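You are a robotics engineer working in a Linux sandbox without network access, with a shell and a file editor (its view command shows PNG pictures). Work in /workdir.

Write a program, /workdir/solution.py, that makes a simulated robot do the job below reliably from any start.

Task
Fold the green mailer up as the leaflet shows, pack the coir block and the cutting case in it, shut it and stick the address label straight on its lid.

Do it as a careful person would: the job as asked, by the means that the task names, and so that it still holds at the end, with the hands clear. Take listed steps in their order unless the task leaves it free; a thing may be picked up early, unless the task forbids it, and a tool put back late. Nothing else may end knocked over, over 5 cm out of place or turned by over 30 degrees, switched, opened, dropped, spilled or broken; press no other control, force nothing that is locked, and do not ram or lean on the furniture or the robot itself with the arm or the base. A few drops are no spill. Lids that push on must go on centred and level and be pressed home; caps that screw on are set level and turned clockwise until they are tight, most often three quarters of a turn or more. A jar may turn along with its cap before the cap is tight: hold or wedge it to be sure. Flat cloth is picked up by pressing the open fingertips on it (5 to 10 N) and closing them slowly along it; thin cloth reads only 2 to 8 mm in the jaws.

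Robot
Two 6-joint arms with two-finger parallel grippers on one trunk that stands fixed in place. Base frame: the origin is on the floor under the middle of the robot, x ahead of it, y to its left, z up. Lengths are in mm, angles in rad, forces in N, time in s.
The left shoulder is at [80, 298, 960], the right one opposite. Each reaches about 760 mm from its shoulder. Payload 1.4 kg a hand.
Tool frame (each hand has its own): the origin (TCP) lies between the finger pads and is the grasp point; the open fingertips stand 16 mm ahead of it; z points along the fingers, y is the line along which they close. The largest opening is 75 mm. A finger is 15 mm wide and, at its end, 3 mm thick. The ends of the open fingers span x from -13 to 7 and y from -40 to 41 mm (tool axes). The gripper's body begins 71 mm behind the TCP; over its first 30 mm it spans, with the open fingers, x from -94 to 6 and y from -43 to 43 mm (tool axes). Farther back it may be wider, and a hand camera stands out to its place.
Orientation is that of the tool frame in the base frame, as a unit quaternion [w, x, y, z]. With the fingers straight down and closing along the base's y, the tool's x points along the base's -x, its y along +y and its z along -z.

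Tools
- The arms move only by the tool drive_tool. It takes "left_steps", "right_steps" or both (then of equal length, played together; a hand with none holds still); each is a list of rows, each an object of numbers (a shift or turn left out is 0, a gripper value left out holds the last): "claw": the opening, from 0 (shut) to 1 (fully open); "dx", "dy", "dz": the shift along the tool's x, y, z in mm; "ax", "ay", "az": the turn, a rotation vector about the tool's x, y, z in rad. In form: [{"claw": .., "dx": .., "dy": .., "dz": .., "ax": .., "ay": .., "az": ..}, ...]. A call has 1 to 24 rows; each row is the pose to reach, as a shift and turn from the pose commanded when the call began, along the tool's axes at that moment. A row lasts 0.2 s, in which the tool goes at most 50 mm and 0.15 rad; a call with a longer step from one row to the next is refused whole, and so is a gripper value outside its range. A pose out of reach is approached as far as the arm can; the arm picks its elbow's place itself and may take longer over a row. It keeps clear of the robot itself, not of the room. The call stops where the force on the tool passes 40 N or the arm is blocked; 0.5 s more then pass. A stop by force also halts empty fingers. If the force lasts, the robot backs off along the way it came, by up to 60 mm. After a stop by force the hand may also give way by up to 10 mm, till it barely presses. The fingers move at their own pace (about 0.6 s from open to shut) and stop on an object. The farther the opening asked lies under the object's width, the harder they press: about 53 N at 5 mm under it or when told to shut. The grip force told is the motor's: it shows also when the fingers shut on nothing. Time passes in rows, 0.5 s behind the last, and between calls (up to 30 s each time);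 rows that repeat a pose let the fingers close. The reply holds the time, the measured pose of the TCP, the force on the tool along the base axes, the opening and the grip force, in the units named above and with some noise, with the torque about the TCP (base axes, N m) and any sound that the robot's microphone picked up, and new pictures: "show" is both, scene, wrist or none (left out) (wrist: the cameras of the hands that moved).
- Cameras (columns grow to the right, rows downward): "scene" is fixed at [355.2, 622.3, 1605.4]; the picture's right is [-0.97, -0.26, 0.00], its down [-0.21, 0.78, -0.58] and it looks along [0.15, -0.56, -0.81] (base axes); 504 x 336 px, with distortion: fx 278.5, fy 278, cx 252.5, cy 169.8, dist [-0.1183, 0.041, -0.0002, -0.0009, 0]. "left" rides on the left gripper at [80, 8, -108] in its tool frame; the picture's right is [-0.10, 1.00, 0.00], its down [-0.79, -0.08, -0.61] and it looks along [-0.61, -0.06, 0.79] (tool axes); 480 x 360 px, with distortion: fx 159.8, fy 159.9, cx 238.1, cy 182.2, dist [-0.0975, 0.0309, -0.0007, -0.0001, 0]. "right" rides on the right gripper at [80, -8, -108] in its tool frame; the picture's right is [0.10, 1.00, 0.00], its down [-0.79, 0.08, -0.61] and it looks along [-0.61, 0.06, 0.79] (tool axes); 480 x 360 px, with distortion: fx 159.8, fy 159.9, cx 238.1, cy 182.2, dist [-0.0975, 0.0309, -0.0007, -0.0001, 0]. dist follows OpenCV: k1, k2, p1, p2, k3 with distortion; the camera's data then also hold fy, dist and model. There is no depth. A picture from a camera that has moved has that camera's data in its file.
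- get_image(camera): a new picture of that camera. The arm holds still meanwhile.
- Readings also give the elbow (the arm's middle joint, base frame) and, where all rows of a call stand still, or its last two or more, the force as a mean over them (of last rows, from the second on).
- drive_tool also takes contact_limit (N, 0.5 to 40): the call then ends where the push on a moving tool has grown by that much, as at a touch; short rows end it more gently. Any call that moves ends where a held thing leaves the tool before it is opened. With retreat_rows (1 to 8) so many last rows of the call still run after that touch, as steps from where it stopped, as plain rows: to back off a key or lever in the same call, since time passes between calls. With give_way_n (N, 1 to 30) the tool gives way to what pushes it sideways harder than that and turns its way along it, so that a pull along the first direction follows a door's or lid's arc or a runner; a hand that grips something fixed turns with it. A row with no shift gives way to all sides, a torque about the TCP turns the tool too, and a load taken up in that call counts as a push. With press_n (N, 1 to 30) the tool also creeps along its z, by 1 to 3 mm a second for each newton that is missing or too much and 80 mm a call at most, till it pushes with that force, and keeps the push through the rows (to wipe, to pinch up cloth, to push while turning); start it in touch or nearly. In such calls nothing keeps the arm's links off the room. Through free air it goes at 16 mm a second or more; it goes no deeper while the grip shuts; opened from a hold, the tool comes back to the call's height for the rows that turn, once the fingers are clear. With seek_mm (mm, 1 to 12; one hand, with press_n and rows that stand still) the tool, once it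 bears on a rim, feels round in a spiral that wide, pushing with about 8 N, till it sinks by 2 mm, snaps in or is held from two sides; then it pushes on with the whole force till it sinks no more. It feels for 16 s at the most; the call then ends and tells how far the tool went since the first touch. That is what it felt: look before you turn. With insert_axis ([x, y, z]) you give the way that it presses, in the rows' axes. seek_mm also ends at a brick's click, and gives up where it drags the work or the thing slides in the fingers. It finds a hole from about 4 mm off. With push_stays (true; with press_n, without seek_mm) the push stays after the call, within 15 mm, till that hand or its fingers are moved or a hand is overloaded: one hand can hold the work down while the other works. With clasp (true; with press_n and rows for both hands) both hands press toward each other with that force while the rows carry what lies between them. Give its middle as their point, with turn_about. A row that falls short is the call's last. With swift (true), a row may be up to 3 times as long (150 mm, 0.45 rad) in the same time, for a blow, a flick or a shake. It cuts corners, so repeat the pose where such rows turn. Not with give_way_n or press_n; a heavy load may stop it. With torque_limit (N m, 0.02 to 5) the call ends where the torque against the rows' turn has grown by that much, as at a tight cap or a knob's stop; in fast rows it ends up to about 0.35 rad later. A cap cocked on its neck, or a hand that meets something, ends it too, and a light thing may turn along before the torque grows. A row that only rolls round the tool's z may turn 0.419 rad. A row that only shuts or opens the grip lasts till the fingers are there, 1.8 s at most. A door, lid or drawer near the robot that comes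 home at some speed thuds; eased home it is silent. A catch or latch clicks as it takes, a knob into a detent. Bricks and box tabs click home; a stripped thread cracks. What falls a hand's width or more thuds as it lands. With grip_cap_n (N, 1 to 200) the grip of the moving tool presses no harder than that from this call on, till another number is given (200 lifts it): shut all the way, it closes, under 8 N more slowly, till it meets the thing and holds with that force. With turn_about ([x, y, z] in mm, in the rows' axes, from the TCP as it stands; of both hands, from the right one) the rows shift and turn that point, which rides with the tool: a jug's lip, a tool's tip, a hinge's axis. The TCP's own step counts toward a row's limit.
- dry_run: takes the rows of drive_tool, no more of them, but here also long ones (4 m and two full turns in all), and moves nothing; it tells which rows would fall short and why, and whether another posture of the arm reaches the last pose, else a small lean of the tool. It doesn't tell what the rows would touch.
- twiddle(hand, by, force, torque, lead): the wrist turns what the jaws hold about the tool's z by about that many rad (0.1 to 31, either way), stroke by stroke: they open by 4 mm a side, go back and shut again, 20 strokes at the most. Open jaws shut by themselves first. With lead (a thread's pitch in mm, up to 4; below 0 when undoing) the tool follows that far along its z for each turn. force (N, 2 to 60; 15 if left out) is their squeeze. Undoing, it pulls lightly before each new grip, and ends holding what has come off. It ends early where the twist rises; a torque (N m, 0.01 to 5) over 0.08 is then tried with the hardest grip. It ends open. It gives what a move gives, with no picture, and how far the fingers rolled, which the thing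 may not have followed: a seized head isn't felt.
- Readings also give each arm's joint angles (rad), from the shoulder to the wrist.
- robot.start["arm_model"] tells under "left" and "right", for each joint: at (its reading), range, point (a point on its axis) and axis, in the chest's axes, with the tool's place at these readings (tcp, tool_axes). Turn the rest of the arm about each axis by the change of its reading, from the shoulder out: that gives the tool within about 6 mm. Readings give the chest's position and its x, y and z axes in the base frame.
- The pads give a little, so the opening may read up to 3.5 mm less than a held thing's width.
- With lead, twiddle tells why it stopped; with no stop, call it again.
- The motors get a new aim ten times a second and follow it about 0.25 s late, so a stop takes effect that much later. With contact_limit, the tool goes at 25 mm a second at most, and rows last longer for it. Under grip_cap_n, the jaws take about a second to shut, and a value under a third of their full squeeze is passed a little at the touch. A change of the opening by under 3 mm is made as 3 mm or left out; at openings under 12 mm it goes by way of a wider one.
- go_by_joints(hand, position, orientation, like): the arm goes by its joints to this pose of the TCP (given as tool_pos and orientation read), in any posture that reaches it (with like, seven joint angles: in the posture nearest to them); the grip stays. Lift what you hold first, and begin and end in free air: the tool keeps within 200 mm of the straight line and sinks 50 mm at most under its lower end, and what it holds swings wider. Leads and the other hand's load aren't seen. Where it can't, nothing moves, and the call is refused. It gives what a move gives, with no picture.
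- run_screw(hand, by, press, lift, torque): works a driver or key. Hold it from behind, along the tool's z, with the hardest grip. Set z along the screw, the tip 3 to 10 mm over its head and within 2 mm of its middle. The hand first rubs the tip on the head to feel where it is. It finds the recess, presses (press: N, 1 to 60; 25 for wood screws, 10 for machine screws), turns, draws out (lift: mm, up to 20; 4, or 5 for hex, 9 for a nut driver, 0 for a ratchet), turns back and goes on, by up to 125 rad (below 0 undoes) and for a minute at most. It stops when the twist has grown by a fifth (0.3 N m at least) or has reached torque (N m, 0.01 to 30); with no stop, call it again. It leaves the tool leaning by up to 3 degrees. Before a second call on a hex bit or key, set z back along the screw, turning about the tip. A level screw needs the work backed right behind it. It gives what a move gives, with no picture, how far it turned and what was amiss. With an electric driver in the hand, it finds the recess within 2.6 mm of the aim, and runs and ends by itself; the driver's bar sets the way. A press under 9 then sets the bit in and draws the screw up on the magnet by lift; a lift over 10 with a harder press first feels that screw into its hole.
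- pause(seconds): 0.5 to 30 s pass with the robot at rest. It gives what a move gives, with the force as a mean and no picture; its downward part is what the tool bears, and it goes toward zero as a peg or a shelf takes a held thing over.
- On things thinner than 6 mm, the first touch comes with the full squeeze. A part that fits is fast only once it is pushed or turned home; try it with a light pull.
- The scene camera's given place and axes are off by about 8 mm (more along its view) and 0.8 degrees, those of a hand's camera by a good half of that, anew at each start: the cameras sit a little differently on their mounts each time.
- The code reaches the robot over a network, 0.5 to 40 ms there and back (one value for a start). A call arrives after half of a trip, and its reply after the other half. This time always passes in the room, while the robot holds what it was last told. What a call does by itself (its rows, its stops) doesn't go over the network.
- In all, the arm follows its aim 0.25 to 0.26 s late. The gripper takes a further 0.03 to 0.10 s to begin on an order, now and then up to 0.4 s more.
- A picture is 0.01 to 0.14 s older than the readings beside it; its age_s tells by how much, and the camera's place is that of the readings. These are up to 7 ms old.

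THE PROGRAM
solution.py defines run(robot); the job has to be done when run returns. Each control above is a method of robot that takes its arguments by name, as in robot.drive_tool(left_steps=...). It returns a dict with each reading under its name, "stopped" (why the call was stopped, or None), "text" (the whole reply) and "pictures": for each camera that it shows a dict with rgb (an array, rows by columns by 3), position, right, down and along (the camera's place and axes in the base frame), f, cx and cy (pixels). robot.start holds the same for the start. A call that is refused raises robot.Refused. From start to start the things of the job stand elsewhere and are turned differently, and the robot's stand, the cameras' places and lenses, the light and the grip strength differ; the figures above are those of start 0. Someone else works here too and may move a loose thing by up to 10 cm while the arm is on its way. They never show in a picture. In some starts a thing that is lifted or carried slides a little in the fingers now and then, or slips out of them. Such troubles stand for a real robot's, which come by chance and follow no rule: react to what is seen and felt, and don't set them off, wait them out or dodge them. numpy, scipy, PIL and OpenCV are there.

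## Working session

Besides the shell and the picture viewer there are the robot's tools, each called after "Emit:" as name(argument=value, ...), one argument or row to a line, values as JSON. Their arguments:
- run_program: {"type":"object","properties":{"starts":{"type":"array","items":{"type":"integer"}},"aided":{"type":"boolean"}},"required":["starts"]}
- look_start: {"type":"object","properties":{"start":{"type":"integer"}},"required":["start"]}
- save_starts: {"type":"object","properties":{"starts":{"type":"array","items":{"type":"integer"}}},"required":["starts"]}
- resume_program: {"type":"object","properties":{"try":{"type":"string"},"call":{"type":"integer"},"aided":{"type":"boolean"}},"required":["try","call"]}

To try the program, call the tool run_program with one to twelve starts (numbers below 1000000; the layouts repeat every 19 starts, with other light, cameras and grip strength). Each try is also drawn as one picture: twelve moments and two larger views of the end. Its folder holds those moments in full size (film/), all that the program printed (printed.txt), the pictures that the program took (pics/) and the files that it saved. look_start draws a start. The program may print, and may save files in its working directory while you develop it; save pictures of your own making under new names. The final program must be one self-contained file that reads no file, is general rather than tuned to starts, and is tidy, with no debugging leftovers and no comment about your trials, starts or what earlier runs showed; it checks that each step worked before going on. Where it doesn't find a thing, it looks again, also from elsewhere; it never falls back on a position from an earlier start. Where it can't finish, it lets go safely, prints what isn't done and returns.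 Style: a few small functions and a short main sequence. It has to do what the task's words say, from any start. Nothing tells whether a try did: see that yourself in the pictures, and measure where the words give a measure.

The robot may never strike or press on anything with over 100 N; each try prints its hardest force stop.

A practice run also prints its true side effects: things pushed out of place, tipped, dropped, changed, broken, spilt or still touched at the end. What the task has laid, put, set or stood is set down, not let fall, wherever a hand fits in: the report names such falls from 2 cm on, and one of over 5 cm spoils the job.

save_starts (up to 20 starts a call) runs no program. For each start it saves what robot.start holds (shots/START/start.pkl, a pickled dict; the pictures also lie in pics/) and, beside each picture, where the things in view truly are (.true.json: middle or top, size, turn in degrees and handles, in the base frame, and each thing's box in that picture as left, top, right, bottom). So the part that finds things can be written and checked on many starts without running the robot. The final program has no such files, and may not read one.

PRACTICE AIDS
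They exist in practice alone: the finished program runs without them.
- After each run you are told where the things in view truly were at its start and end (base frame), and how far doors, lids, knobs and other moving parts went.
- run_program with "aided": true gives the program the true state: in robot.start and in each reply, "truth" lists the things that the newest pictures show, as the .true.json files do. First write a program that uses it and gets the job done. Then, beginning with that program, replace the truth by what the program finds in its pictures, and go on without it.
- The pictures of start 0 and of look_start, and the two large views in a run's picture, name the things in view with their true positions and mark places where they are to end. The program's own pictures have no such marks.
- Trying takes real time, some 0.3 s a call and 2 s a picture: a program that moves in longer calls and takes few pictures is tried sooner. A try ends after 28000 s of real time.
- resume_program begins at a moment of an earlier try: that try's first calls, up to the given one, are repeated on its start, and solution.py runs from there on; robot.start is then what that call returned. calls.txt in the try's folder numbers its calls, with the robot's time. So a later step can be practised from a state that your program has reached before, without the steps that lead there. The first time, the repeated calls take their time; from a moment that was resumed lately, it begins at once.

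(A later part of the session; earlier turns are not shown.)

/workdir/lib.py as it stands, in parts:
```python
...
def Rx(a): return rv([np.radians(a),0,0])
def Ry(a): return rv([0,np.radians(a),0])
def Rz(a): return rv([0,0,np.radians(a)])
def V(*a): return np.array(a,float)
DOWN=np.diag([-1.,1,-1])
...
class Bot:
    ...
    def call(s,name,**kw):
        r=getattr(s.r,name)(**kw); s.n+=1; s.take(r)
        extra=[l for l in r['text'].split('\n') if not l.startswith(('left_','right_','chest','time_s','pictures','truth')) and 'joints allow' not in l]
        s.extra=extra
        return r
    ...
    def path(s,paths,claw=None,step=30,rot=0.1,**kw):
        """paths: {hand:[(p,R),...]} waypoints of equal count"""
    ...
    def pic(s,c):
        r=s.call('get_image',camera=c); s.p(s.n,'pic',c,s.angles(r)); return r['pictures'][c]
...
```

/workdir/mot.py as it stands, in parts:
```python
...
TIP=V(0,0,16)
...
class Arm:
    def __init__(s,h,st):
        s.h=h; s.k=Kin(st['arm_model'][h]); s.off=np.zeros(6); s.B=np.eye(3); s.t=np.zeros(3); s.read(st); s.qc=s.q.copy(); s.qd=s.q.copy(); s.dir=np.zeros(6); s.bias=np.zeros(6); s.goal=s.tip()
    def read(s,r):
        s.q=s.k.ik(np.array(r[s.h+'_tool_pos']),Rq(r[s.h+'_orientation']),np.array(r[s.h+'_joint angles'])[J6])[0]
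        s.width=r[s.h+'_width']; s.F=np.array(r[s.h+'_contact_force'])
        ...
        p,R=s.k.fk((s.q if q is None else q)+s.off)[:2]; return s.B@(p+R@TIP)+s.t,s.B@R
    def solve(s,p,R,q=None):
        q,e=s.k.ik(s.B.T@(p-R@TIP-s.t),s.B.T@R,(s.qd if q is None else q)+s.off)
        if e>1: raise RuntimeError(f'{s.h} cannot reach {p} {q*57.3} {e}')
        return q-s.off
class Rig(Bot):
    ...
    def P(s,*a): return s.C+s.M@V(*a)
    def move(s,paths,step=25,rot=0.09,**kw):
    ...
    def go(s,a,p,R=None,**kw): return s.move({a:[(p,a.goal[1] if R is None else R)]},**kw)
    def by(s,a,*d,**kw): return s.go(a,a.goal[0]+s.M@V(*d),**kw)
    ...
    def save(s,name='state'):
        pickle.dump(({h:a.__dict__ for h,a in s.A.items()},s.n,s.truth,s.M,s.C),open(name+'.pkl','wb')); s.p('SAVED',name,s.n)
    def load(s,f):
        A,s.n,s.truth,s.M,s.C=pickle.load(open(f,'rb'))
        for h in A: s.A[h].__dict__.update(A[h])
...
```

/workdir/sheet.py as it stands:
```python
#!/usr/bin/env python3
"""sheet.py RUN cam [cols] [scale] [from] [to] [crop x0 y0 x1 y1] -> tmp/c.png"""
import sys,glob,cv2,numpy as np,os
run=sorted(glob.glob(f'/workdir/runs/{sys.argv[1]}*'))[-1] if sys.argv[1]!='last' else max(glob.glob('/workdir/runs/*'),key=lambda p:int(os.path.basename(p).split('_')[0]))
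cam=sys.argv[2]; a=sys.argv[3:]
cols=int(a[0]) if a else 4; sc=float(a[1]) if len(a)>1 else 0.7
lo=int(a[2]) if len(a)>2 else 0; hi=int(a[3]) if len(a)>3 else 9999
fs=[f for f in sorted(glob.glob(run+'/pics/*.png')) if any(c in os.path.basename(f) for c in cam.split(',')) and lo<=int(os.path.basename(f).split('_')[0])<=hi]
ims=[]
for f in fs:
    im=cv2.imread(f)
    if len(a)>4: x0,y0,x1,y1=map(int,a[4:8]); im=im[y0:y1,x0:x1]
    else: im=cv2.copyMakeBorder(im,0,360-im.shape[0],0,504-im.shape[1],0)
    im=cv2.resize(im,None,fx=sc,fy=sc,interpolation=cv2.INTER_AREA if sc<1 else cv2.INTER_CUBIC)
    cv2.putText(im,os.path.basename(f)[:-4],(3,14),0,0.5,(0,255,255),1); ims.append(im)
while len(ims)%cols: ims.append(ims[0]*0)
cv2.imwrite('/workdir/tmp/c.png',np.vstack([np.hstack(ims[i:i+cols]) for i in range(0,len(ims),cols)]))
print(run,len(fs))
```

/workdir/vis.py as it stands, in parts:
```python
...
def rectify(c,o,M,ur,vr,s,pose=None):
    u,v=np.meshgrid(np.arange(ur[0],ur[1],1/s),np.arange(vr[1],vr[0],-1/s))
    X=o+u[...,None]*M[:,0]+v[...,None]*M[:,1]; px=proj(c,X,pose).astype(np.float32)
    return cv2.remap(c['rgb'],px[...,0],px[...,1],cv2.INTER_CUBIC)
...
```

View /workdir/tmp/c.png

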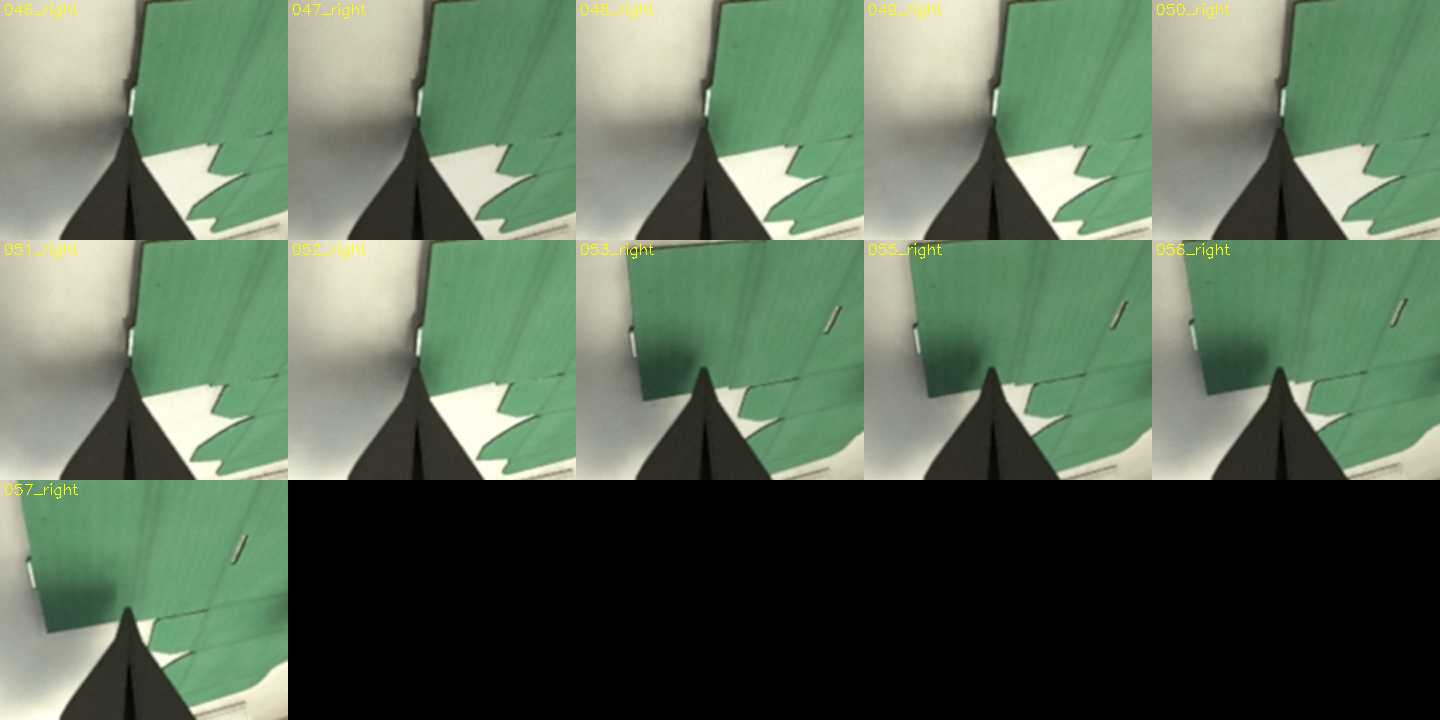

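```bash
cd /workdir; python3 - <<'E'
s=open('mot.py').read()
s=s.replace("s.h=h; s.k=","s.h=h; s.pt=TIP; s.k=").replace("R@TIP","R@s.pt")
s=s.replace("    def solve(s,","    def use(s,*pt):\n        pt=V(*pt); s.goal=(s.goal[0]+s.goal[1]@(pt-s.pt),s.goal[1]); s.pt=pt\n    def solve(s,")
open('mot.py','w').write(s)
E
cat > solution.py <<'E'
import sys
sys.path.insert(0,'/workdir')
from mot import *
def run(robot):
    b=Rig(robot); b.load('/workdir/runs/007_start0/s1.pkl'); L,R,P,M=b.L,b.R,b.P,b.M
    arc=lambda a,r,u=25: P(u,-95.7-r*np.cos(np.radians(a)),0.5+r*np.sin(np.radians(a)))
    T=lambda t: M@Rx(t)@Ry(-10)@DOWN
    b.by(L,0,0,-8)
    b.go(R,P(25,-190,40),T(15),claw=1); R.use(0,-37.5,16)
    b.go(R,P(25,-228,6),T(15))
    b.go(R,P(25,-226,0.5),step=3)
    b.go(R,arc(0,110),step=5,show='wrist')
    for a,t in ((4,15),(8,20),(12,25),(16,30),(20,35),(25,40),(30,45),(35,50),(40,55),(45,60)):
        b.go(R,arc(a,110),T(t),step=4,show='wrist')
    b.save()
E
```

```text
(no output)
```

Emit:
resume_program(
  try="007_start0",
  call=22,
  aided=true,
)

```text
start 0: the program ran to its end; ended at 49 s after 15 calls; force stops 0; side effects: swap box is still touched; picture: runs/010_start0/film.png
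truly, at the start (base frame, mm): green mailer middle [463.0, 121.0, 736.0], turned -82.0 degrees; coir block middle [461.0, 426.0, 743.0], turned -86.0 degrees; green mailer inside top [467.0, 121.0, 738.0], turned -82.0 degrees; cutting case middle [566.0, 416.0, 743.0], turned 76.0 degrees; address label middle [530.0, -239.0, 810.0], turned -115.0 degrees; green mailer right front ear middle [399.0, -3.0, 736.0], turned to -0.0 degrees (shut 90.0, open 0.0); green mailer front wall middle [383.0, 110.0, 736.0], turned to 0.0 degrees (shut 90.0, open 0.0); green mailer right outer wall middle [480.0, -3.0, 736.0], turned to -0.0 degrees (shut 90.0, open 0.0); green mailer left front ear middle [369.0, 224.0, 736.0], turned to -0.0 degrees (shut 90.0, open 0.0); green mailer right wall top middle [484.0, -36.0, 736.0], turned to -0.0 degrees (shut 90.0, open 0.0); green mailer right inner wall middle [488.0, -68.0, 736.0], turned to -0.0 degrees (shut 90.0, open 0.0); green mailer left wall top middle [442.0, 278.0, 736.0], turned to -0.0 degrees (shut 90.0, open 0.0); green mailer left inner wall middle [438.0, 310.0, 736.0], turned to -0.0 degrees (shut 90.0, open 0.0); green mailer left outer wall middle [446.0, 245.0, 736.0], turned to -0.0 degrees (shut 90.0, open 0.0); green mailer right back ear middle [557.0, 18.0, 736.0], turned to 0.0 degrees (shut 90.0, open 0.0); green mailer left back ear middle [527.0, 245.0, 736.0], turned to 0.0 degrees (shut 90.0, open 0.0)
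truly, at the end (base frame, mm): green mailer middle [463.0, 121.0, 736.0], turned -82.0 degrees; coir block middle [461.0, 426.0, 743.0], turned -86.0 degrees; green mailer inside top [467.0, 121.0, 738.0], turned -82.0 degrees; cutting case middle [566.0, 416.0, 743.0], turned 76.0 degrees; address label middle [530.0, -239.0, 810.0], turned -115.0 degrees; green mailer left outer wall middle [447.0, 245.0, 737.0], turned to 0.0 degrees (shut 90.0, open 0.0); green mailer front wall middle [383.0, 110.0, 737.0], turned to 0.0 degrees (shut 90.0, open 0.0); green mailer back wall middle [544.0, 132.0, 736.0], turned to 0.0 degrees (shut 90.0, open 0.0); green mailer left front ear middle [369.0, 224.0, 737.0], turned to 0.0 degrees (shut 90.0, open 0.0); green mailer left back ear middle [527.0, 245.0, 737.0], turned to 0.0 degrees (shut 90.0, open 0.0); green mailer right wall top middle [484.0, -36.0, 737.0], turned to 0.1 degrees (shut 90.0, open 0.0); green mailer left wall top middle [442.0, 278.0, 737.0], turned to -0.0 degrees (shut 90.0, open 0.0); green mailer right inner wall middle [488.0, -68.0, 737.0], turned to 0.2 degrees (shut 90.0, open 0.0); green mailer right outer wall middle [480.0, -3.0, 737.0], turned to 0.0 degrees (shut 90.0, open 0.0); green mailer right back ear middle [557.0, 18.0, 737.0], turned to 0.0 degrees (shut 90.0, open 0.0); green mailer left inner wall middle [438.0, 310.0, 737.0], turned to -0.0 degrees (shut 90.0, open 0.0)
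truly, parts that move: green mailer right front ear turns from 90 (shut) to 0 (open) degrees: -0 at the start, -0 to -0 on the way, 0 at the end; green mailer front wall turns from 90 (shut) to 0 (open) degrees: 0 at the start, 0 to 0 on the way, 0 at the end; green mailer right outer wall turns from 90 (shut) to 0 (open) degrees: -0 at the start, -0 to 7.6 on the way, 0 at the end; green mailer left front ear turns from 90 (shut) to 0 (open) degrees: -0 at the start, -0 to -0 on the way, 0 at the end; green mailer right wall top turns from 90 (shut) to 0 (open) degrees: -0 at the start, -0 to 5.6 on the way, 0.1 at the end; green mailer right inner wall turns from 90 (shut) to 0 (open) degrees: -0 at the start, -0 to 5 on the way, 0.2 at the end; green mailer left wall top turns from 90 (shut) to 0 (open) degrees: -0 at the start, -0 to -0 on the way, -0 at the end; green mailer left inner wall turns from 90 (shut) to 0 (open) degrees: -0 at the start, -0 to -0 on the way, -0 at the end
```

```bash
cd /workdir; cat runs/010_start0/log.txt | cut -c1-200; ./sheet.py last right 6 1.4 0 99 130 80 340 240
```

```text
23  l goal [  0.  40. -16.] d [-1.2  0.1 17.9] dq [  0 -47  -2  50  -2   0] F [-3.7  3.  12.9] w 0.0 
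24  r goal [  25. -190.   40.] d [-1.9 -0.4 -2.1] dq [0 4 1 4 1 3] F [-10.   -3.2   0.4] w 74.9 
25  r goal [  25. -228.    6.] d [1.  1.1 0.5] dq [ 3  3 -9  4  5  6] F [6.5 1.1 0.2] w 74.9 
26  r goal [  25.  -226.     0.5] d [-1.4  0.3 -0.4] dq [ 2  3 -4  8  2  3] F [2.4 0.5 2.6] w 74.9 
27  r goal [  25.  -205.7    0.5] d [ -2.1 -10.7  -0.3] dq [-9 -3  6 15 27 -4] F [-7.5 -4.8  2.3] w 74.9 {}
28  r goal [  25.  -205.4    8.2] d [ -1.4 -11.2  -4. ] dq [-10   6   3  10  29  -3] F [-1.5 -1.5 -2.5] w 74.9 {'Router wall': 1.0}
29  r goal [  25.  -204.6   15.8] d [ -1.1 -11.9  -5.6] dq [ -9  10  -1  12  33 -13] F [ 0.7 -2.  -0.8] w 74.9 {'Rinner wall': 1.1, 'Rwall top': 1.3, 'Router wall': 2.9}
30  r goal [  25.  -203.3   23.4] d [ -1.  -12.7  -5.6] dq [-10   4   8   5  37 -10] F [ 8.2  0.2 -0.9] w 74.9 {'Rinner wall': 2.5, 'Rwall top': 2.9, 'Router wall': 4.8}
31  r goal [  25.  -201.4   30.8] d [ -0.8 -13.5  -6.6] dq [-12   3  11   3  37 -13] F [10.1  0.1 -1.4] w 74.9 {'Rinner wall': 3.8, 'Rwall top': 4.3, 'Router wall': 6.5}
32  r goal [  25.  -199.1   38.1] d [ -0.8 -15.   -9.5] dq [-13  10   5   9  43 -18] F [-1.8 -2.2 -0.9] w 74.9 {'Rinner wall': 5.0, 'Rwall top': 5.6, 'Router wall': 7.6}
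33  r goal [  25.  -195.4   47. ] d [-1.5 -2.6 -3. ] dq [-3  1 10 -4  4 -2] F [ 4.9  1.2 -1.1] w 74.9 {}
34  r goal [  25.  -191.    55.5] d [-0.9 -0.8 -3.1] dq [-1  8 -2  2  1  4] F [ 3.2  1.5 -1.8] w 74.9 {}
35  r goal [  25.  -185.8   63.6] d [-1.6 -0.8 -3.1] dq [ 0  5  0  5  4 -4] F [ 6.2  0.6 -1.5] w 74.9 {}
36  r goal [  25.  -180.    71.2] d [-0.9 -0.6 -1.8] dq [ 0  3 -2  8  5 -3] F [ 6.6  0.9 -1.4] w 74.9 {}
37  r goal [  25.  -173.5   78.3] d [-1.4 -0.2 -2.3] dq [ 1  3  0  7  6 -2] F [ 4.  -0.2 -0.3] w 74.9 {}
SAVED state 37
/workdir/runs/010_start0 12
```

View /workdir/tmp/c.png

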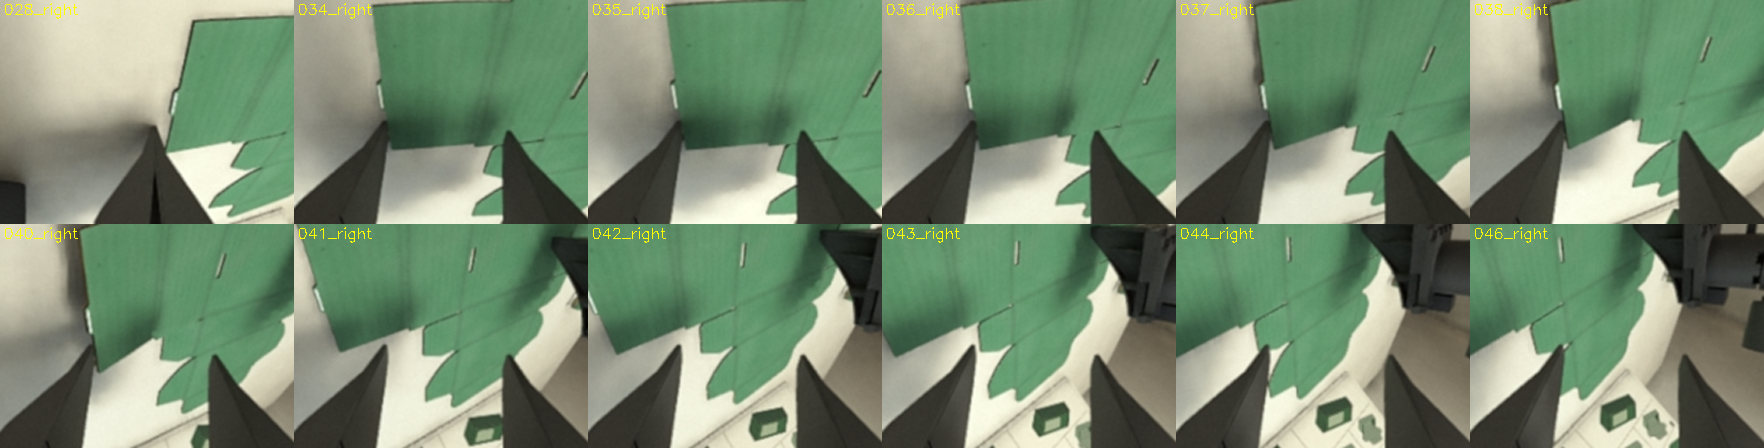

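```bash
cd /workdir; cat > solution.py <<'E'
import sys
sys.path.insert(0,'/workdir')
from mot import *
def run(robot):
    b=Rig(robot); b.load('/workdir/runs/007_start0/s1.pkl'); L,R,P,M=b.L,b.R,b.P,b.M
    arc=lambda a,r,u=25: P(u,-95.7-r*np.cos(np.radians(a)),0.5+r*np.sin(np.radians(a)))
    T=lambda t: M@Rx(t)@Ry(-10)@DOWN
    b.by(L,0,0,-22)
    b.go(R,P(25,-190,40),T(8),claw=1); R.use(0,-37.5,16)
    b.go(R,P(25,-228,6),T(8))
    b.go(R,P(25,-226,0),step=3)
    b.go(R,arc(0,97),step=6)
    for a,t,r in ((15,20,95),(30,35,92),(45,50,88),(60,60,80)):
        b.go(R,arc(a,r),T(t),step=10,show='wrist')
    b.go(R,arc(60,130),step=10,show='wrist')
    b.call('pause',seconds=2); b.pic('right')
    b.save()
E
```

```text
(no output)
```

Emit:
resume_program(
  try="007_start0",
  call=22,
  aided=true,
)

```text
start 0: the program ran to its end; ended at 48 s after 12 calls; force stops 0; side effects: swap box is still touched; picture: runs/011_start0/film.png
truly, at the start (base frame, mm): green mailer middle [463.0, 121.0, 736.0], turned -82.0 degrees; coir block middle [461.0, 426.0, 743.0], turned -86.0 degrees; green mailer inside top [467.0, 121.0, 738.0], turned -82.0 degrees; cutting case middle [566.0, 416.0, 743.0], turned 76.0 degrees; address label middle [530.0, -239.0, 810.0], turned -115.0 degrees; green mailer right front ear middle [399.0, -3.0, 736.0], turned to -0.0 degrees (shut 90.0, open 0.0); green mailer front wall middle [383.0, 110.0, 736.0], turned to 0.0 degrees (shut 90.0, open 0.0); green mailer right outer wall middle [480.0, -3.0, 736.0], turned to -0.0 degrees (shut 90.0, open 0.0); green mailer left front ear middle [369.0, 224.0, 736.0], turned to -0.0 degrees (shut 90.0, open 0.0); green mailer right wall top middle [484.0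, -36.0, 736.0], turned to -0.0 degrees (shut 90.0, open 0.0); green mailer right inner wall middle [488.0, -68.0, 736.0], turned to -0.0 degrees (shut 90.0, open 0.0); green mailer left wall top middle [442.0, 278.0, 736.0], turned to -0.0 degrees (shut 90.0, open 0.0); green mailer left inner wall middle [438.0, 310.0, 736.0], turned to -0.0 degrees (shut 90.0, open 0.0); green mailer left outer wall middle [446.0, 245.0, 736.0], turned to -0.0 degrees (shut 90.0, open 0.0); green mailer right back ear middle [557.0, 18.0, 736.0], turned to 0.0 degrees (shut 90.0, open 0.0); green mailer left back ear middle [527.0, 245.0, 736.0], turned to 0.0 degrees (shut 90.0, open 0.0)
truly, at the end (base frame, mm): green mailer middle [463.0, 121.0, 736.0], turned -82.0 degrees; coir block middle [461.0, 426.0, 743.0], turned -86.0 degrees; green mailer inside top [467.0, 121.0, 738.0], turned -82.0 degrees; cutting case middle [566.0, 416.0, 743.0], turned 76.0 degrees; address label middle [530.0, -239.0, 810.0], turned -115.0 degrees; green mailer left outer wall middle [447.0, 245.0, 737.0], turned to 0.0 degrees (shut 90.0, open 0.0); green mailer front wall middle [383.0, 110.0, 736.0], turned to 0.0 degrees (shut 90.0, open 0.0); green mailer back wall middle [544.0, 132.0, 736.0], turned to 0.0 degrees (shut 90.0, open 0.0); green mailer left front ear middle [369.0, 224.0, 737.0], turned to 0.0 degrees (shut 90.0, open 0.0); green mailer left back ear middle [527.0, 245.0, 737.0], turned to 0.0 degrees (shut 90.0, open 0.0); green mailer left wall top middle [442.0, 278.0, 737.0], turned to -0.0 degrees (shut 90.0, open 0.0); green mailer right inner wall middle [487.0, -60.0, 757.0], turned to 35.8 degrees (shut 90.0, open 0.0); green mailer right wall top middle [484.0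, -36.0, 737.0], turned to 7.1 degrees (shut 90.0, open 0.0); green mailer left inner wall middle [438.0, 310.0, 737.0], turned to -0.0 degrees (shut 90.0, open 0.0); green mailer right outer wall middle [480.0, -3.0, 737.0], turned to 0.0 degrees (shut 90.0, open 0.0); green mailer right back ear middle [557.0, 17.0, 737.0], turned to 0.0 degrees (shut 90.0, open 0.0)
truly, parts that move: green mailer right front ear turns from 90 (shut) to 0 (open) degrees: -0 at the start, -0 to -0 on the way, 0 at the end; green mailer front wall turns from 90 (shut) to 0 (open) degrees: 0 at the start, 0 to 0 on the way, 0 at the end; green mailer right outer wall turns from 90 (shut) to 0 (open) degrees: -0 at the start, -0 to 9.5 on the way, 0 at the end; green mailer left front ear turns from 90 (shut) to 0 (open) degrees: -0 at the start, -0 to -0 on the way, 0 at the end; green mailer right wall top turns from 90 (shut) to 0 (open) degrees: -0 at the start, -0 to 23.7 on the way, 7.1 at the end; green mailer right inner wall turns from 90 (shut) to 0 (open) degrees: -0 at the start, -0 to 75 on the way, 35.8 at the end; green mailer left wall top turns from 90 (shut) to 0 (open) degrees: -0 at the start, -0 to -0 on the way, -0 at the end; green mailer left inner wall turns from 90 (shut) to 0 (open) degrees: -0 at the start, -0 to -0 on the way, -0 at the end
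```

```bash
cd /workdir; cat runs/011_start0/log.txt | cut -c1-200; ./sheet.py last right 6 1.2 0 99 130 60 380 240
```

```text
23  l goal [  0.  40. -30.] d [-1.3 -0.1 30.9] dq [  0 -81  -4  85  -2   0] F [-6.7  2.8 20.8] w 0.0 
24  r goal [  25. -190.   40.] d [-0.1  0.6  3.3] dq [ 1 -9  3  1  1  0] F [-7.7 -2.5  0.2] w 74.9 
25  r goal [  25. -228.    6.] d [ 0.5  1.6 -0.2] dq [ 3  3 -5  0  1  2] F [1.3 0.6 2. ] w 74.9 
26  r goal [  25. -226.    0.] d [-2.4  0.2 -0.2] dq [2 1 0 8 1 1] F [-5.8 -1.3  2.8] w 74.9 
27  r goal [  25.  -192.7    0.5] d [ -1.9 -22.6  -0.7] dq [-20  -4  13  22  52 -16] F [-11.9  -8.5   0.9] w 74.9 
28  r goal [  25.  -187.5   25.1] d [ -0.6 -26.8  -5.7] dq [-22   2  10  22  73 -24] F [ 5.8 -1.3 -2. ] w 74.9 {'Rinner wall': 3.8, 'Rwall top': 4.2, 'Router wall': 4.5}
29  r goal [  25.  -175.4   46.5] d [ -0.6 -31.9  -8.8] dq [-32   1   5  41  84 -18] F [ 6.8 -4.7  0.1] w 74.9 {'Rinner wall': 12.8, 'Rwall top': 13.2, 'Router wall': 4.9}
30  r goal [  25.  -157.9   62.7] d [ -0.1 -10.1   0.2] dq [-15  -7   1  25  18  -1] F [ 4.  -2.1  1.4] w 74.9 {'Rinner wall': 57.4, 'Rwall top': 23.7, 'Router wall': 1.8}
31  r goal [  25.  -135.7   69.8] d [ 0.3 -6.5  0. ] dq [-12  -2  -3  21   4  -1] F [ 2.1 -1.9  1.5] w 74.9 {'Rinner wall': 75.0, 'Rwall top': 23.6, 'Router wall': 9.5}
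32  r goal [  25.  -160.7  113.1] d [-2.4 -1.8 -4.2] dq [-2  5  4  9  1 -8] F [ 1.   0.9 -2.8] w 74.9 {'Rinner wall': 35.8, 'Rwall top': 7.1}
34 pic right {'Rinner wall': 35.8, 'Rwall top': 7.1}
SAVED state 34
/workdir/runs/011_start0 7
```

View /workdir/tmp/c.png

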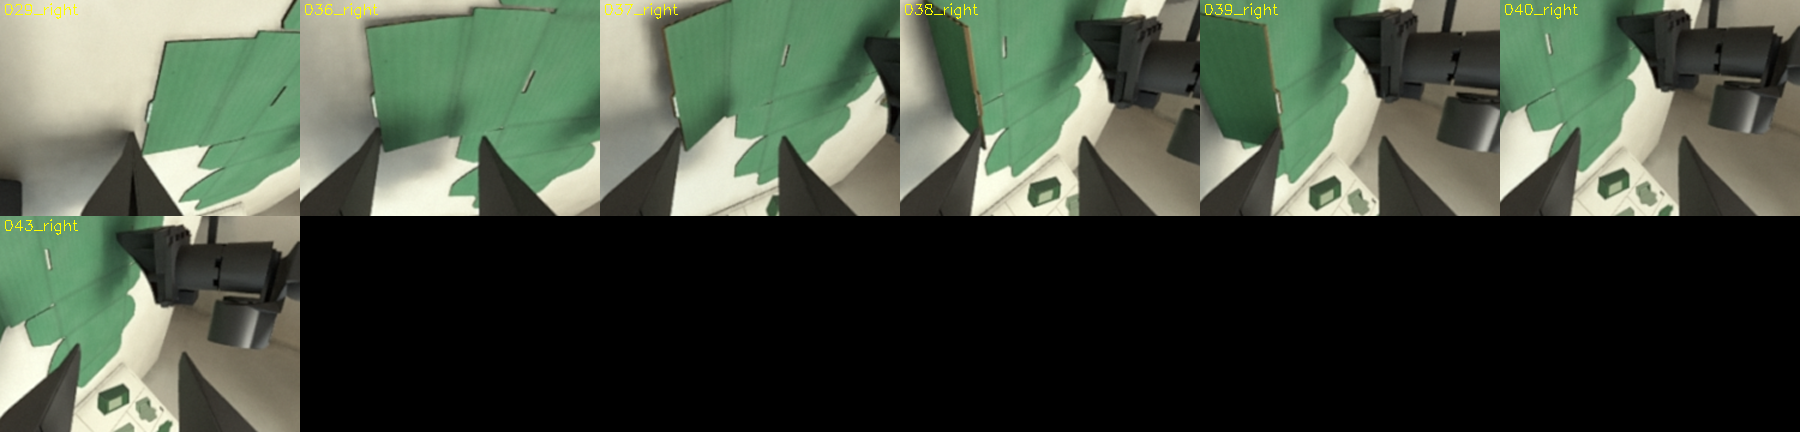

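```bash
cd /workdir
cat > solution.py <<'E'
import sys
sys.path.insert(0,'/workdir')
from mot import *
def run(robot):
    b=Rig(robot); b.load('/workdir/runs/011_start0/state.pkl'); L,R,P,M=b.L,b.R,b.P,b.M
    arc=lambda a,r,u=0: P(u,-161.7-r*np.cos(np.radians(a)),2+r*np.sin(np.radians(a)))
    T=lambda t: M@Rx(t)@Ry(-10)@DOWN
    R.use(0,0,16)
    b.go(R,P(0,-215,90),T(40),claw=0)
    b.move({R:[P(0,-225,25),arc(28,45)]})
    def fold(a,hold=0):
        angs=list(range(50,a,15))+[a]
        b.move({R:[(arc(x,42),T(min(45,max(-20,135-x)))) for x in angs]},step=12,show='wrist')
        if hold: b.call('pause',seconds=hold)
        b.move({R:[(arc(x,45),T(min(45,max(-20,135-x)))) for x in angs[::-1][1:]+[35]]},step=12,show='wrist')
    fold(100); fold(100); fold(100,15); fold(130); fold(160); fold(180); fold(200,5)
    b.call('pause',seconds=20); b.pic('right')
    b.save()
E
```

```text
(no output)
```

Emit:
resume_program(
  try="011_start0",
  call=34,
  aided=true,
)

```text
start 0: the program crashed; ended at 81 s after 11 calls; force stops 0; side effects: swap box is still touched; picture: runs/012_start0/film.png
truly, at the start (base frame, mm): green mailer middle [463.0, 121.0, 736.0], turned -82.0 degrees; coir block middle [461.0, 426.0, 743.0], turned -86.0 degrees; green mailer inside top [467.0, 121.0, 738.0], turned -82.0 degrees; cutting case middle [566.0, 416.0, 743.0], turned 76.0 degrees; address label middle [530.0, -239.0, 810.0], turned -115.0 degrees; green mailer right front ear middle [399.0, -3.0, 736.0], turned to -0.0 degrees (shut 90.0, open 0.0); green mailer front wall middle [383.0, 110.0, 736.0], turned to 0.0 degrees (shut 90.0, open 0.0); green mailer right outer wall middle [480.0, -3.0, 736.0], turned to -0.0 degrees (shut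 90.0, open 0.0); green mailer left front ear middle [369.0, 224.0, 736.0], turned to -0.0 degrees (shut 90.0, open 0.0); green mailer right wall top middle [484.0, -36.0, 736.0], turned to -0.0 degrees (shut 90.0, open 0.0); green mailer right inner wall middle [488.0, -68.0, 736.0], turned to -0.0 degrees (shut 90.0, open 0.0); green mailer left wall top middle [442.0, 278.0, 736.0], turned to -0.0 degrees (shut 90.0, open 0.0); green mailer left inner wall middle [438.0, 310.0, 736.0], turned to -0.0 degrees (shut 90.0, open 0.0); green mailer left outer wall middle [446.0, 245.0, 736.0], turned to -0.0 degrees (shut 90.0, open 0.0); green mailer right back ear middle [557.0, 18.0, 736.0], turned to 0.0 degrees (shut 90.0, open 0.0); green mailer left back ear middle [527.0, 245.0, 736.0], turned to 0.0 degrees (shut 90.0, open 0.0)
truly, at the end (base frame, mm): green mailer middle [464.0, 121.0, 736.0], turned -82.0 degrees; coir block middle [461.0, 426.0, 743.0], turned -86.0 degrees; green mailer inside top [468.0, 121.0, 738.0], turned -82.0 degrees; cutting case middle [566.0, 416.0, 743.0], turned 76.0 degrees; address label middle [530.0, -239.0, 810.0], turned -115.0 degrees; green mailer right inner wall middle [487.0, -56.0, 762.0], turned to 43.6 degrees (shut 90.0, open 0.0); green mailer right wall top middle [484.0, -36.0, 738.0], turned to 9.2 degrees (shut 90.0, open 0.0); green mailer left outer wall middle [447.0, 245.0, 736.0], turned to 0.0 degrees (shut 90.0, open 0.0); green mailer front wall middle [384.0, 110.0, 736.0], turned to 0.0 degrees (shut 90.0, open 0.0); green mailer right outer wall middle [480.0, -4.0, 737.0], turned to 0.9 degrees (shut 90.0, open 0.0); green mailer back wall middle [544.0, 132.0, 736.0], turned to 0.0 degrees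 (shut 90.0, open 0.0); green mailer left front ear middle [370.0, 224.0, 737.0], turned to 0.0 degrees (shut 90.0, open 0.0); green mailer left back ear middle [527.0, 245.0, 737.0], turned to 0.0 degrees (shut 90.0, open 0.0); green mailer left wall top middle [443.0, 278.0, 737.0], turned to -0.0 degrees (shut 90.0, open 0.0); green mailer right front ear middle [400.0, -4.0, 737.0], turned to 0.0 degrees (shut 90.0, open 0.0); green mailer right back ear middle [558.0, 17.0, 737.0], turned to 0.0 degrees (shut 90.0, open 0.0)
truly, parts that move: green mailer right front ear turns from 90 (shut) to 0 (open) degrees: -0 at the start, -0 to -0 on the way, 0 at the end; green mailer front wall turns from 90 (shut) to 0 (open) degrees: 0 at the start, 0 to 0 on the way, 0 at the end; green mailer right outer wall turns from 90 (shut) to 0 (open) degrees: -0 at the start, -0 to 9.5 on the way, 0.9 at the end; green mailer left front ear turns from 90 (shut) to 0 (open) degrees: -0 at the start, -0 to -0 on the way, 0 at the end; green mailer right wall top turns from 90 (shut) to 0 (open) degrees: -0 at the start, -0 to 23.7 on the way, 9.2 at the end; green mailer right inner wall turns from 90 (shut) to 0 (open) degrees: -0 at the start, -0 to 84.8 on the way, 43.6 at the end; green mailer left wall top turns from 90 (shut) to 0 (open) degrees: -0 at the start, -0 to -0 on the way, -0 at the end; green mailer left inner wall turns from 90 (shut) to 0 (open) degrees: -0 at the start, -0 to -0 on the way, -0 at the end
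Traceback (most recent call last):
  File "solution.py", line 16, in run
    fold(100); fold(100); fold(100,15); fold(130); fold(160); fold(180); fold(200,5)
                                                   ~~~~^^^^^
  File "solution.py", line 13, in fold
    b.move({R:[(arc(x,42),T(min(45,max(-20,135-x)))) for x in angs]},step=12,show='wrist')
    ~~~~~~^^^^^^^^^^^^^^^^^^^^^^^^^^^^^^^^^^^^^^^^^^^^^^^^^^^^^^^^^^^^^^^^^^^^^^^^^^^^^^^^
  File "/workdir/mot.py", line 62, in move
    for k in range(n): qs[a].append(a.solve(p0+(p-p0)*(k+1)/n,R0@rv(w*(k+1)/n),qs[a][-1] if qs[a] else None))
                                    ~~~~~~~^^^^^^^^^^^^^^^^^^^^^^^^^^^^^^^^^^^^^^^^^^^^^^^^^^^^^^^^^^^^^^^^^
  File "/workdir/mot.py", line 19, in solve
    if e>1: raise RuntimeError(f'{s.h} cannot reach {p} {q*57.3} {e}')
            ^^^^^^^^^^^^^^^^^^^^^^^^^^^^^^^^^^^^^^^^^^^^^^^^^^^^^^^^^^
RuntimeError: right cannot reach [479.6  -3.5 757.8] [ 39.2  80.1  22.2  76.  107.8  30.2] 8.011982671410895
```

```bash
cd /workdir; cat runs/012_start0/log.txt | cut -c1-200
```

```text
35  r goal [   0. -215.   90.] d [-4.1 -1.4 -3.6] dq [-2  2 11  4  0 -3] F [ 8.3 -0.1 -1.6] w 0.0 
36  r goal [  -0.  -201.4   23.1] d [-1.5 -0.6  0.3] dq [-2 -2  3  4 -2 -2] F [-0.8 -0.6  2. ] w 0.0 
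37  r goal [  -0.  -154.4   43.4] d [-2.9 -7.6 -3.1] dq [-9 -1  4 20 15 -5] F [-3.6 -2.3 -1.4] w 0.0 {'Rinner wall': 65.2, 'Rwall top': 17.9, 'Router wall': 7.5}
38  r goal [  -0.  -198.6   27.8] d [-0.8 -1.1 -2.1] dq [ 0 -1  7 -6  8 -2] F [ 2.5  0.5 -0.4] w 0.0 {'Rinner wall': 35.9, 'Rwall top': 9.3, 'Router wall': 0.9}
39  r goal [  -0.  -154.4   43.4] d [-2.  -8.9 -5.2] dq [-10   0  11   8  22  -2] F [ 4.1 -2.2 -3.2] w 0.0 {'Rinner wall': 65.2, 'Rwall top': 17.8, 'Router wall': 5.4}
40  r goal [  -0.  -198.6   27.8] d [-2.8 -0.4 -4.6] dq [ 0  6 10 -8  0 -2] F [-6.8 -1.   1.3] w 0.0 {'Rinner wall': 35.9, 'Rwall top': 9.2, 'Router wall': 0.9}
41  r goal [  -0.  -154.4   43.4] d [-2.1 -8.1 -2.4] dq [-10  -2   3  21  19  -1] F [-4.8 -2.7  0.2] w 0.0 {'Rinner wall': 63.7, 'Rwall top': 18.0, 'Router wall': 7.7}
43  r goal [  -0.  -198.6   27.8] d [-0.5 -1.4 -0.8] dq [-1 -5  9 -6  7 -2] F [0.7 0.7 0. ] w 0.0 {'Rinner wall': 35.9, 'Rwall top': 9.2, 'Router wall': 0.9}
44  r goal [   0.  -134.7   34.2] d [ -3.5 -17.1  -0.5] dq [-14  -5   8  33  36  -9] F [-12.5  -8.1   2. ] w 0.0 {'Rinner wall': 84.8, 'Rwall top': 21.1, 'Router wall': 5.1}
45  r goal [  -0.  -198.6   27.8] d [-1.7 -0.7 -2.7] dq [-1  1 10 -8  3  6] F [-5.  -0.3  1.5] w 0.0 {'Rinner wall': 43.6, 'Rwall top': 9.2, 'Router wall': 0.9}
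```

```bash
cd /workdir; cat > solution.py <<'E'
import sys
sys.path.insert(0,'/workdir')
from mot import *
def run(robot):
    b=Rig(robot); b.load('/workdir/runs/011_start0/state.pkl'); L,R,P,M=b.L,b.R,b.P,b.M
    arc=lambda a,r,u=0: P(u,-161.7-r*np.cos(np.radians(a)),2+r*np.sin(np.radians(a)))
    T=lambda t: M@Rx(t)@Ry(-20)@DOWN
    R.use(0,0,16)
    b.go(R,P(0,-215,90),T(40),claw=0)
    b.move({R:[P(0,-225,25),arc(28,45)]})
    def fold(a,hold=0):
        angs=list(range(50,a,15))+[a]
        b.move({R:[(arc(x,42),T(min(45,max(10,150-x)))) for x in angs]},step=12,show='wrist')
        b.move({R:[(arc(x,45),T(min(45,max(10,150-x)))) for x in angs[::-1][1:]+[35]]},step=12,show='wrist')
    fold(145); fold(160); fold(175); fold(190); fold(210)
    b.save()
E
```

```text
(no output)
```

Emit:
resume_program(
  try="011_start0",
  call=34,
  aided=true,
)

```text
start 0: the program ran to its end; ended at 85 s after 12 calls; force stops 0; side effects: swap box is still touched; picture: runs/013_start0/film.png
truly, at the start (base frame, mm): green mailer middle [463.0, 121.0, 736.0], turned -82.0 degrees; coir block middle [461.0, 426.0, 743.0], turned -86.0 degrees; green mailer inside top [467.0, 121.0, 738.0], turned -82.0 degrees; cutting case middle [566.0, 416.0, 743.0], turned 76.0 degrees; address label middle [530.0, -239.0, 810.0], turned -115.0 degrees; green mailer right front ear middle [399.0, -3.0, 736.0], turned to -0.0 degrees (shut 90.0, open 0.0); green mailer front wall middle [383.0, 110.0, 736.0], turned to 0.0 degrees (shut 90.0, open 0.0); green mailer right outer wall middle [480.0, -3.0, 736.0], turned to -0.0 degrees (shut 90.0, open 0.0); green mailer left front ear middle [369.0, 224.0, 736.0], turned to -0.0 degrees (shut 90.0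, open 0.0); green mailer right wall top middle [484.0, -36.0, 736.0], turned to -0.0 degrees (shut 90.0, open 0.0); green mailer right inner wall middle [488.0, -68.0, 736.0], turned to -0.0 degrees (shut 90.0, open 0.0); green mailer left wall top middle [442.0, 278.0, 736.0], turned to -0.0 degrees (shut 90.0, open 0.0); green mailer left inner wall middle [438.0, 310.0, 736.0], turned to -0.0 degrees (shut 90.0, open 0.0); green mailer left outer wall middle [446.0, 245.0, 736.0], turned to -0.0 degrees (shut 90.0, open 0.0); green mailer right back ear middle [557.0, 18.0, 736.0], turned to 0.0 degrees (shut 90.0, open 0.0); green mailer left back ear middle [527.0, 245.0, 736.0], turned to 0.0 degrees (shut 90.0, open 0.0)
truly, at the end (base frame, mm): green mailer middle [464.0, 121.0, 736.0], turned -82.0 degrees; coir block middle [461.0, 426.0, 743.0], turned -86.0 degrees; green mailer inside top [468.0, 121.0, 738.0], turned -82.0 degrees; cutting case middle [566.0, 416.0, 743.0], turned 76.0 degrees; address label middle [530.0, -239.0, 810.0], turned -115.0 degrees; green mailer right inner wall middle [484.0, -34.0, 766.0], turned to 88.8 degrees (shut 90.0, open 0.0); green mailer right wall top middle [484.0, -36.0, 737.0], turned to 11.1 degrees (shut 90.0, open 0.0); green mailer left outer wall middle [447.0, 245.0, 736.0], turned to 0.0 degrees (shut 90.0, open 0.0); green mailer front wall middle [384.0, 110.0, 736.0], turned to 0.0 degrees (shut 90.0, open 0.0); green mailer right outer wall middle [480.0, -4.0, 737.0], turned to 0.1 degrees (shut 90.0, open 0.0); green mailer back wall middle [544.0, 131.0, 736.0], turned to 0.0 degrees (shut 90.0, open 0.0); green mailer left front ear middle [370.0, 224.0, 737.0], turned to 0.0 degrees (shut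 90.0, open 0.0); green mailer left back ear middle [528.0, 245.0, 736.0], turned to 0.0 degrees (shut 90.0, open 0.0); green mailer left wall top middle [443.0, 278.0, 737.0], turned to -0.0 degrees (shut 90.0, open 0.0); green mailer right front ear middle [400.0, -4.0, 737.0], turned to 0.0 degrees (shut 90.0, open 0.0); green mailer right back ear middle [558.0, 17.0, 737.0], turned to 0.0 degrees (shut 90.0, open 0.0)
truly, parts that move: green mailer right front ear turns from 90 (shut) to 0 (open) degrees: -0 at the start, -0 to -0 on the way, 0 at the end; green mailer front wall turns from 90 (shut) to 0 (open) degrees: 0 at the start, 0 to 0 on the way, 0 at the end; green mailer right outer wall turns from 90 (shut) to 0 (open) degrees: -0 at the start, -0 to 1 on the way, 0.1 at the end; green mailer left front ear turns from 90 (shut) to 0 (open) degrees: -0 at the start, -0 to -0 on the way, 0 at the end; green mailer right wall top turns from 90 (shut) to 0 (open) degrees: -0 at the start, -0 to 25.9 on the way, 11.1 at the end; green mailer right inner wall turns from 90 (shut) to 0 (open) degrees: -0 at the start, -0 to 154.2 on the way, 88.8 at the end; green mailer left wall top turns from 90 (shut) to 0 (open) degrees: -0 at the start, -0 to -0 on the way, -0 at the end; green mailer left inner wall turns from 90 (shut) to 0 (open) degrees: -0 at the start, -0 to -0 on the way, -0 at the end
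```

```bash
cd /workdir; cat runs/013_start0/log.txt | cut -c1-200
```

```text
35  r goal [   0. -215.   90.] d [-1.8 -1.7 -2.1] dq [-3  1  6  1  0 -5] F [ 5.5 -0.4 -1.5] w 0.0 
36  r goal [  -0.  -201.4   23.1] d [-1.7 -0.6  0.5] dq [-1 -7 13 -9  0  4] F [3.7 0.2 0.1] w 0.0 
37  r goal [  -0.  -127.3   26.1] d [  1.4 -12.6  -1.5] dq [-11   0  -1  18  35  -7] F [-8.2 -6.1  1.6] w 0.0 {'Rinner wall': 117.9, 'Rwall top': 21.3, 'Router wall': 1.0}
38  r goal [  -0.  -198.6   27.8] d [-4.6  0.  -3.2] dq [ 1  3  6  8 -1 -2] F [-3.4  1.3  2.2] w 0.0 {'Rinner wall': 59.6, 'Rwall top': 9.3, 'Router wall': 0.9}
39  r goal [  -0.  -122.2   16.4] d [ 0.  -9.1  0.1] dq [-7 -4  1 19 24 -3] F [-4.2 -4.9  1.9] w 0.0 {'Rinner wall': 141.6, 'Rwall top': 18.6}
40  r goal [  -0.  -198.6   27.8] d [-2.8 -1.8 -4. ] dq [-3  3 10 -6  2 -7] F [ 2.3  0.7 -0.2] w 0.0 {'Rinner wall': 72.2, 'Rwall top': 9.3, 'Router wall': 1.0}
41  r goal [   0.  -119.9    5.7] d [-1.1 -6.1  4.3] dq [ -4 -13   2  23  14  -4] F [-4.7 -3.9  4. ] w 0.0 {'Rinner wall': 154.2, 'Rwall top': 19.6}
42  r goal [  -0.  -198.6   27.8] d [-1.7 -0.3 -1.7] dq [ 0  0  8 -5  3  4] F [-3.1 -0.4  1.1] w 0.0 {'Rinner wall': 80.3, 'Rwall top': 9.4, 'Router wall': 0.8}
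43  r goal [  -0.  -120.3   -5.3] d [-0.6 -4.3 11.5] dq [ -2 -27  -2  38  13  -2] F [-2.8 -2.1  6.6] w 0.0 {'Rinner wall': 154.1, 'Rwall top': 25.8}
44  r goal [  -0.  -198.6   27.8] d [-0.7 -1.  -1.4] dq [-1 -1  8 -9  5  0] F [-4.3  1.   2.4] w 0.0 {'Rinner wall': 85.5, 'Rwall top': 10.4}
45  r goal [  -0.  -125.3  -19. ] d [ 0.4 -0.6 24. ] dq [ -6 -47 -17  69 -13  -6] F [-1.3 -1.3 13.8] w 0.0 {'Rinner wall': 154.1, 'Rwall top': 25.9}
46  r goal [  -0.  -198.6   27.8] d [-0.3  0.4 -0.9] dq [  3  -2   9 -13   7   4] F [-4.2  0.4  2.1] w 0.0 {'Rinner wall': 88.8, 'Rwall top': 11.1}
SAVED state 46
```

```bash
cd /workdir
cat > tmp/t.py <<'E'
import sys; sys.path.insert(0,'/workdir')
from vis import *
ims=[]
for i in range(19):
    c=load(f'shots/{i}/pics/000_scene')
    im=rectify(c,V(0,0,735),Rz(-90),(-650,650),(100,1000),0.3).copy()
    for x in range(100,1000,100): cv2.line(im,(0,int((1000-x)*.3)),(390,int((1000-x)*.3)),(0,0,255) if x==300 else (90,90,160),1)
    cv2.line(im,(195,0),(195,270),(0,0,255),1)
    cv2.putText(im,str(i),(5,20),0,.7,(255,255,0),2); ims.append(im)
ims.append(ims[0]*0)
cv2.imwrite('tmp/c.png',np.vstack([np.hstack(ims[i*5:i*5+5]) for i in range(4)])[:,:,::-1])
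E
python3 tmp/t.py
```

```text
(no output)
```

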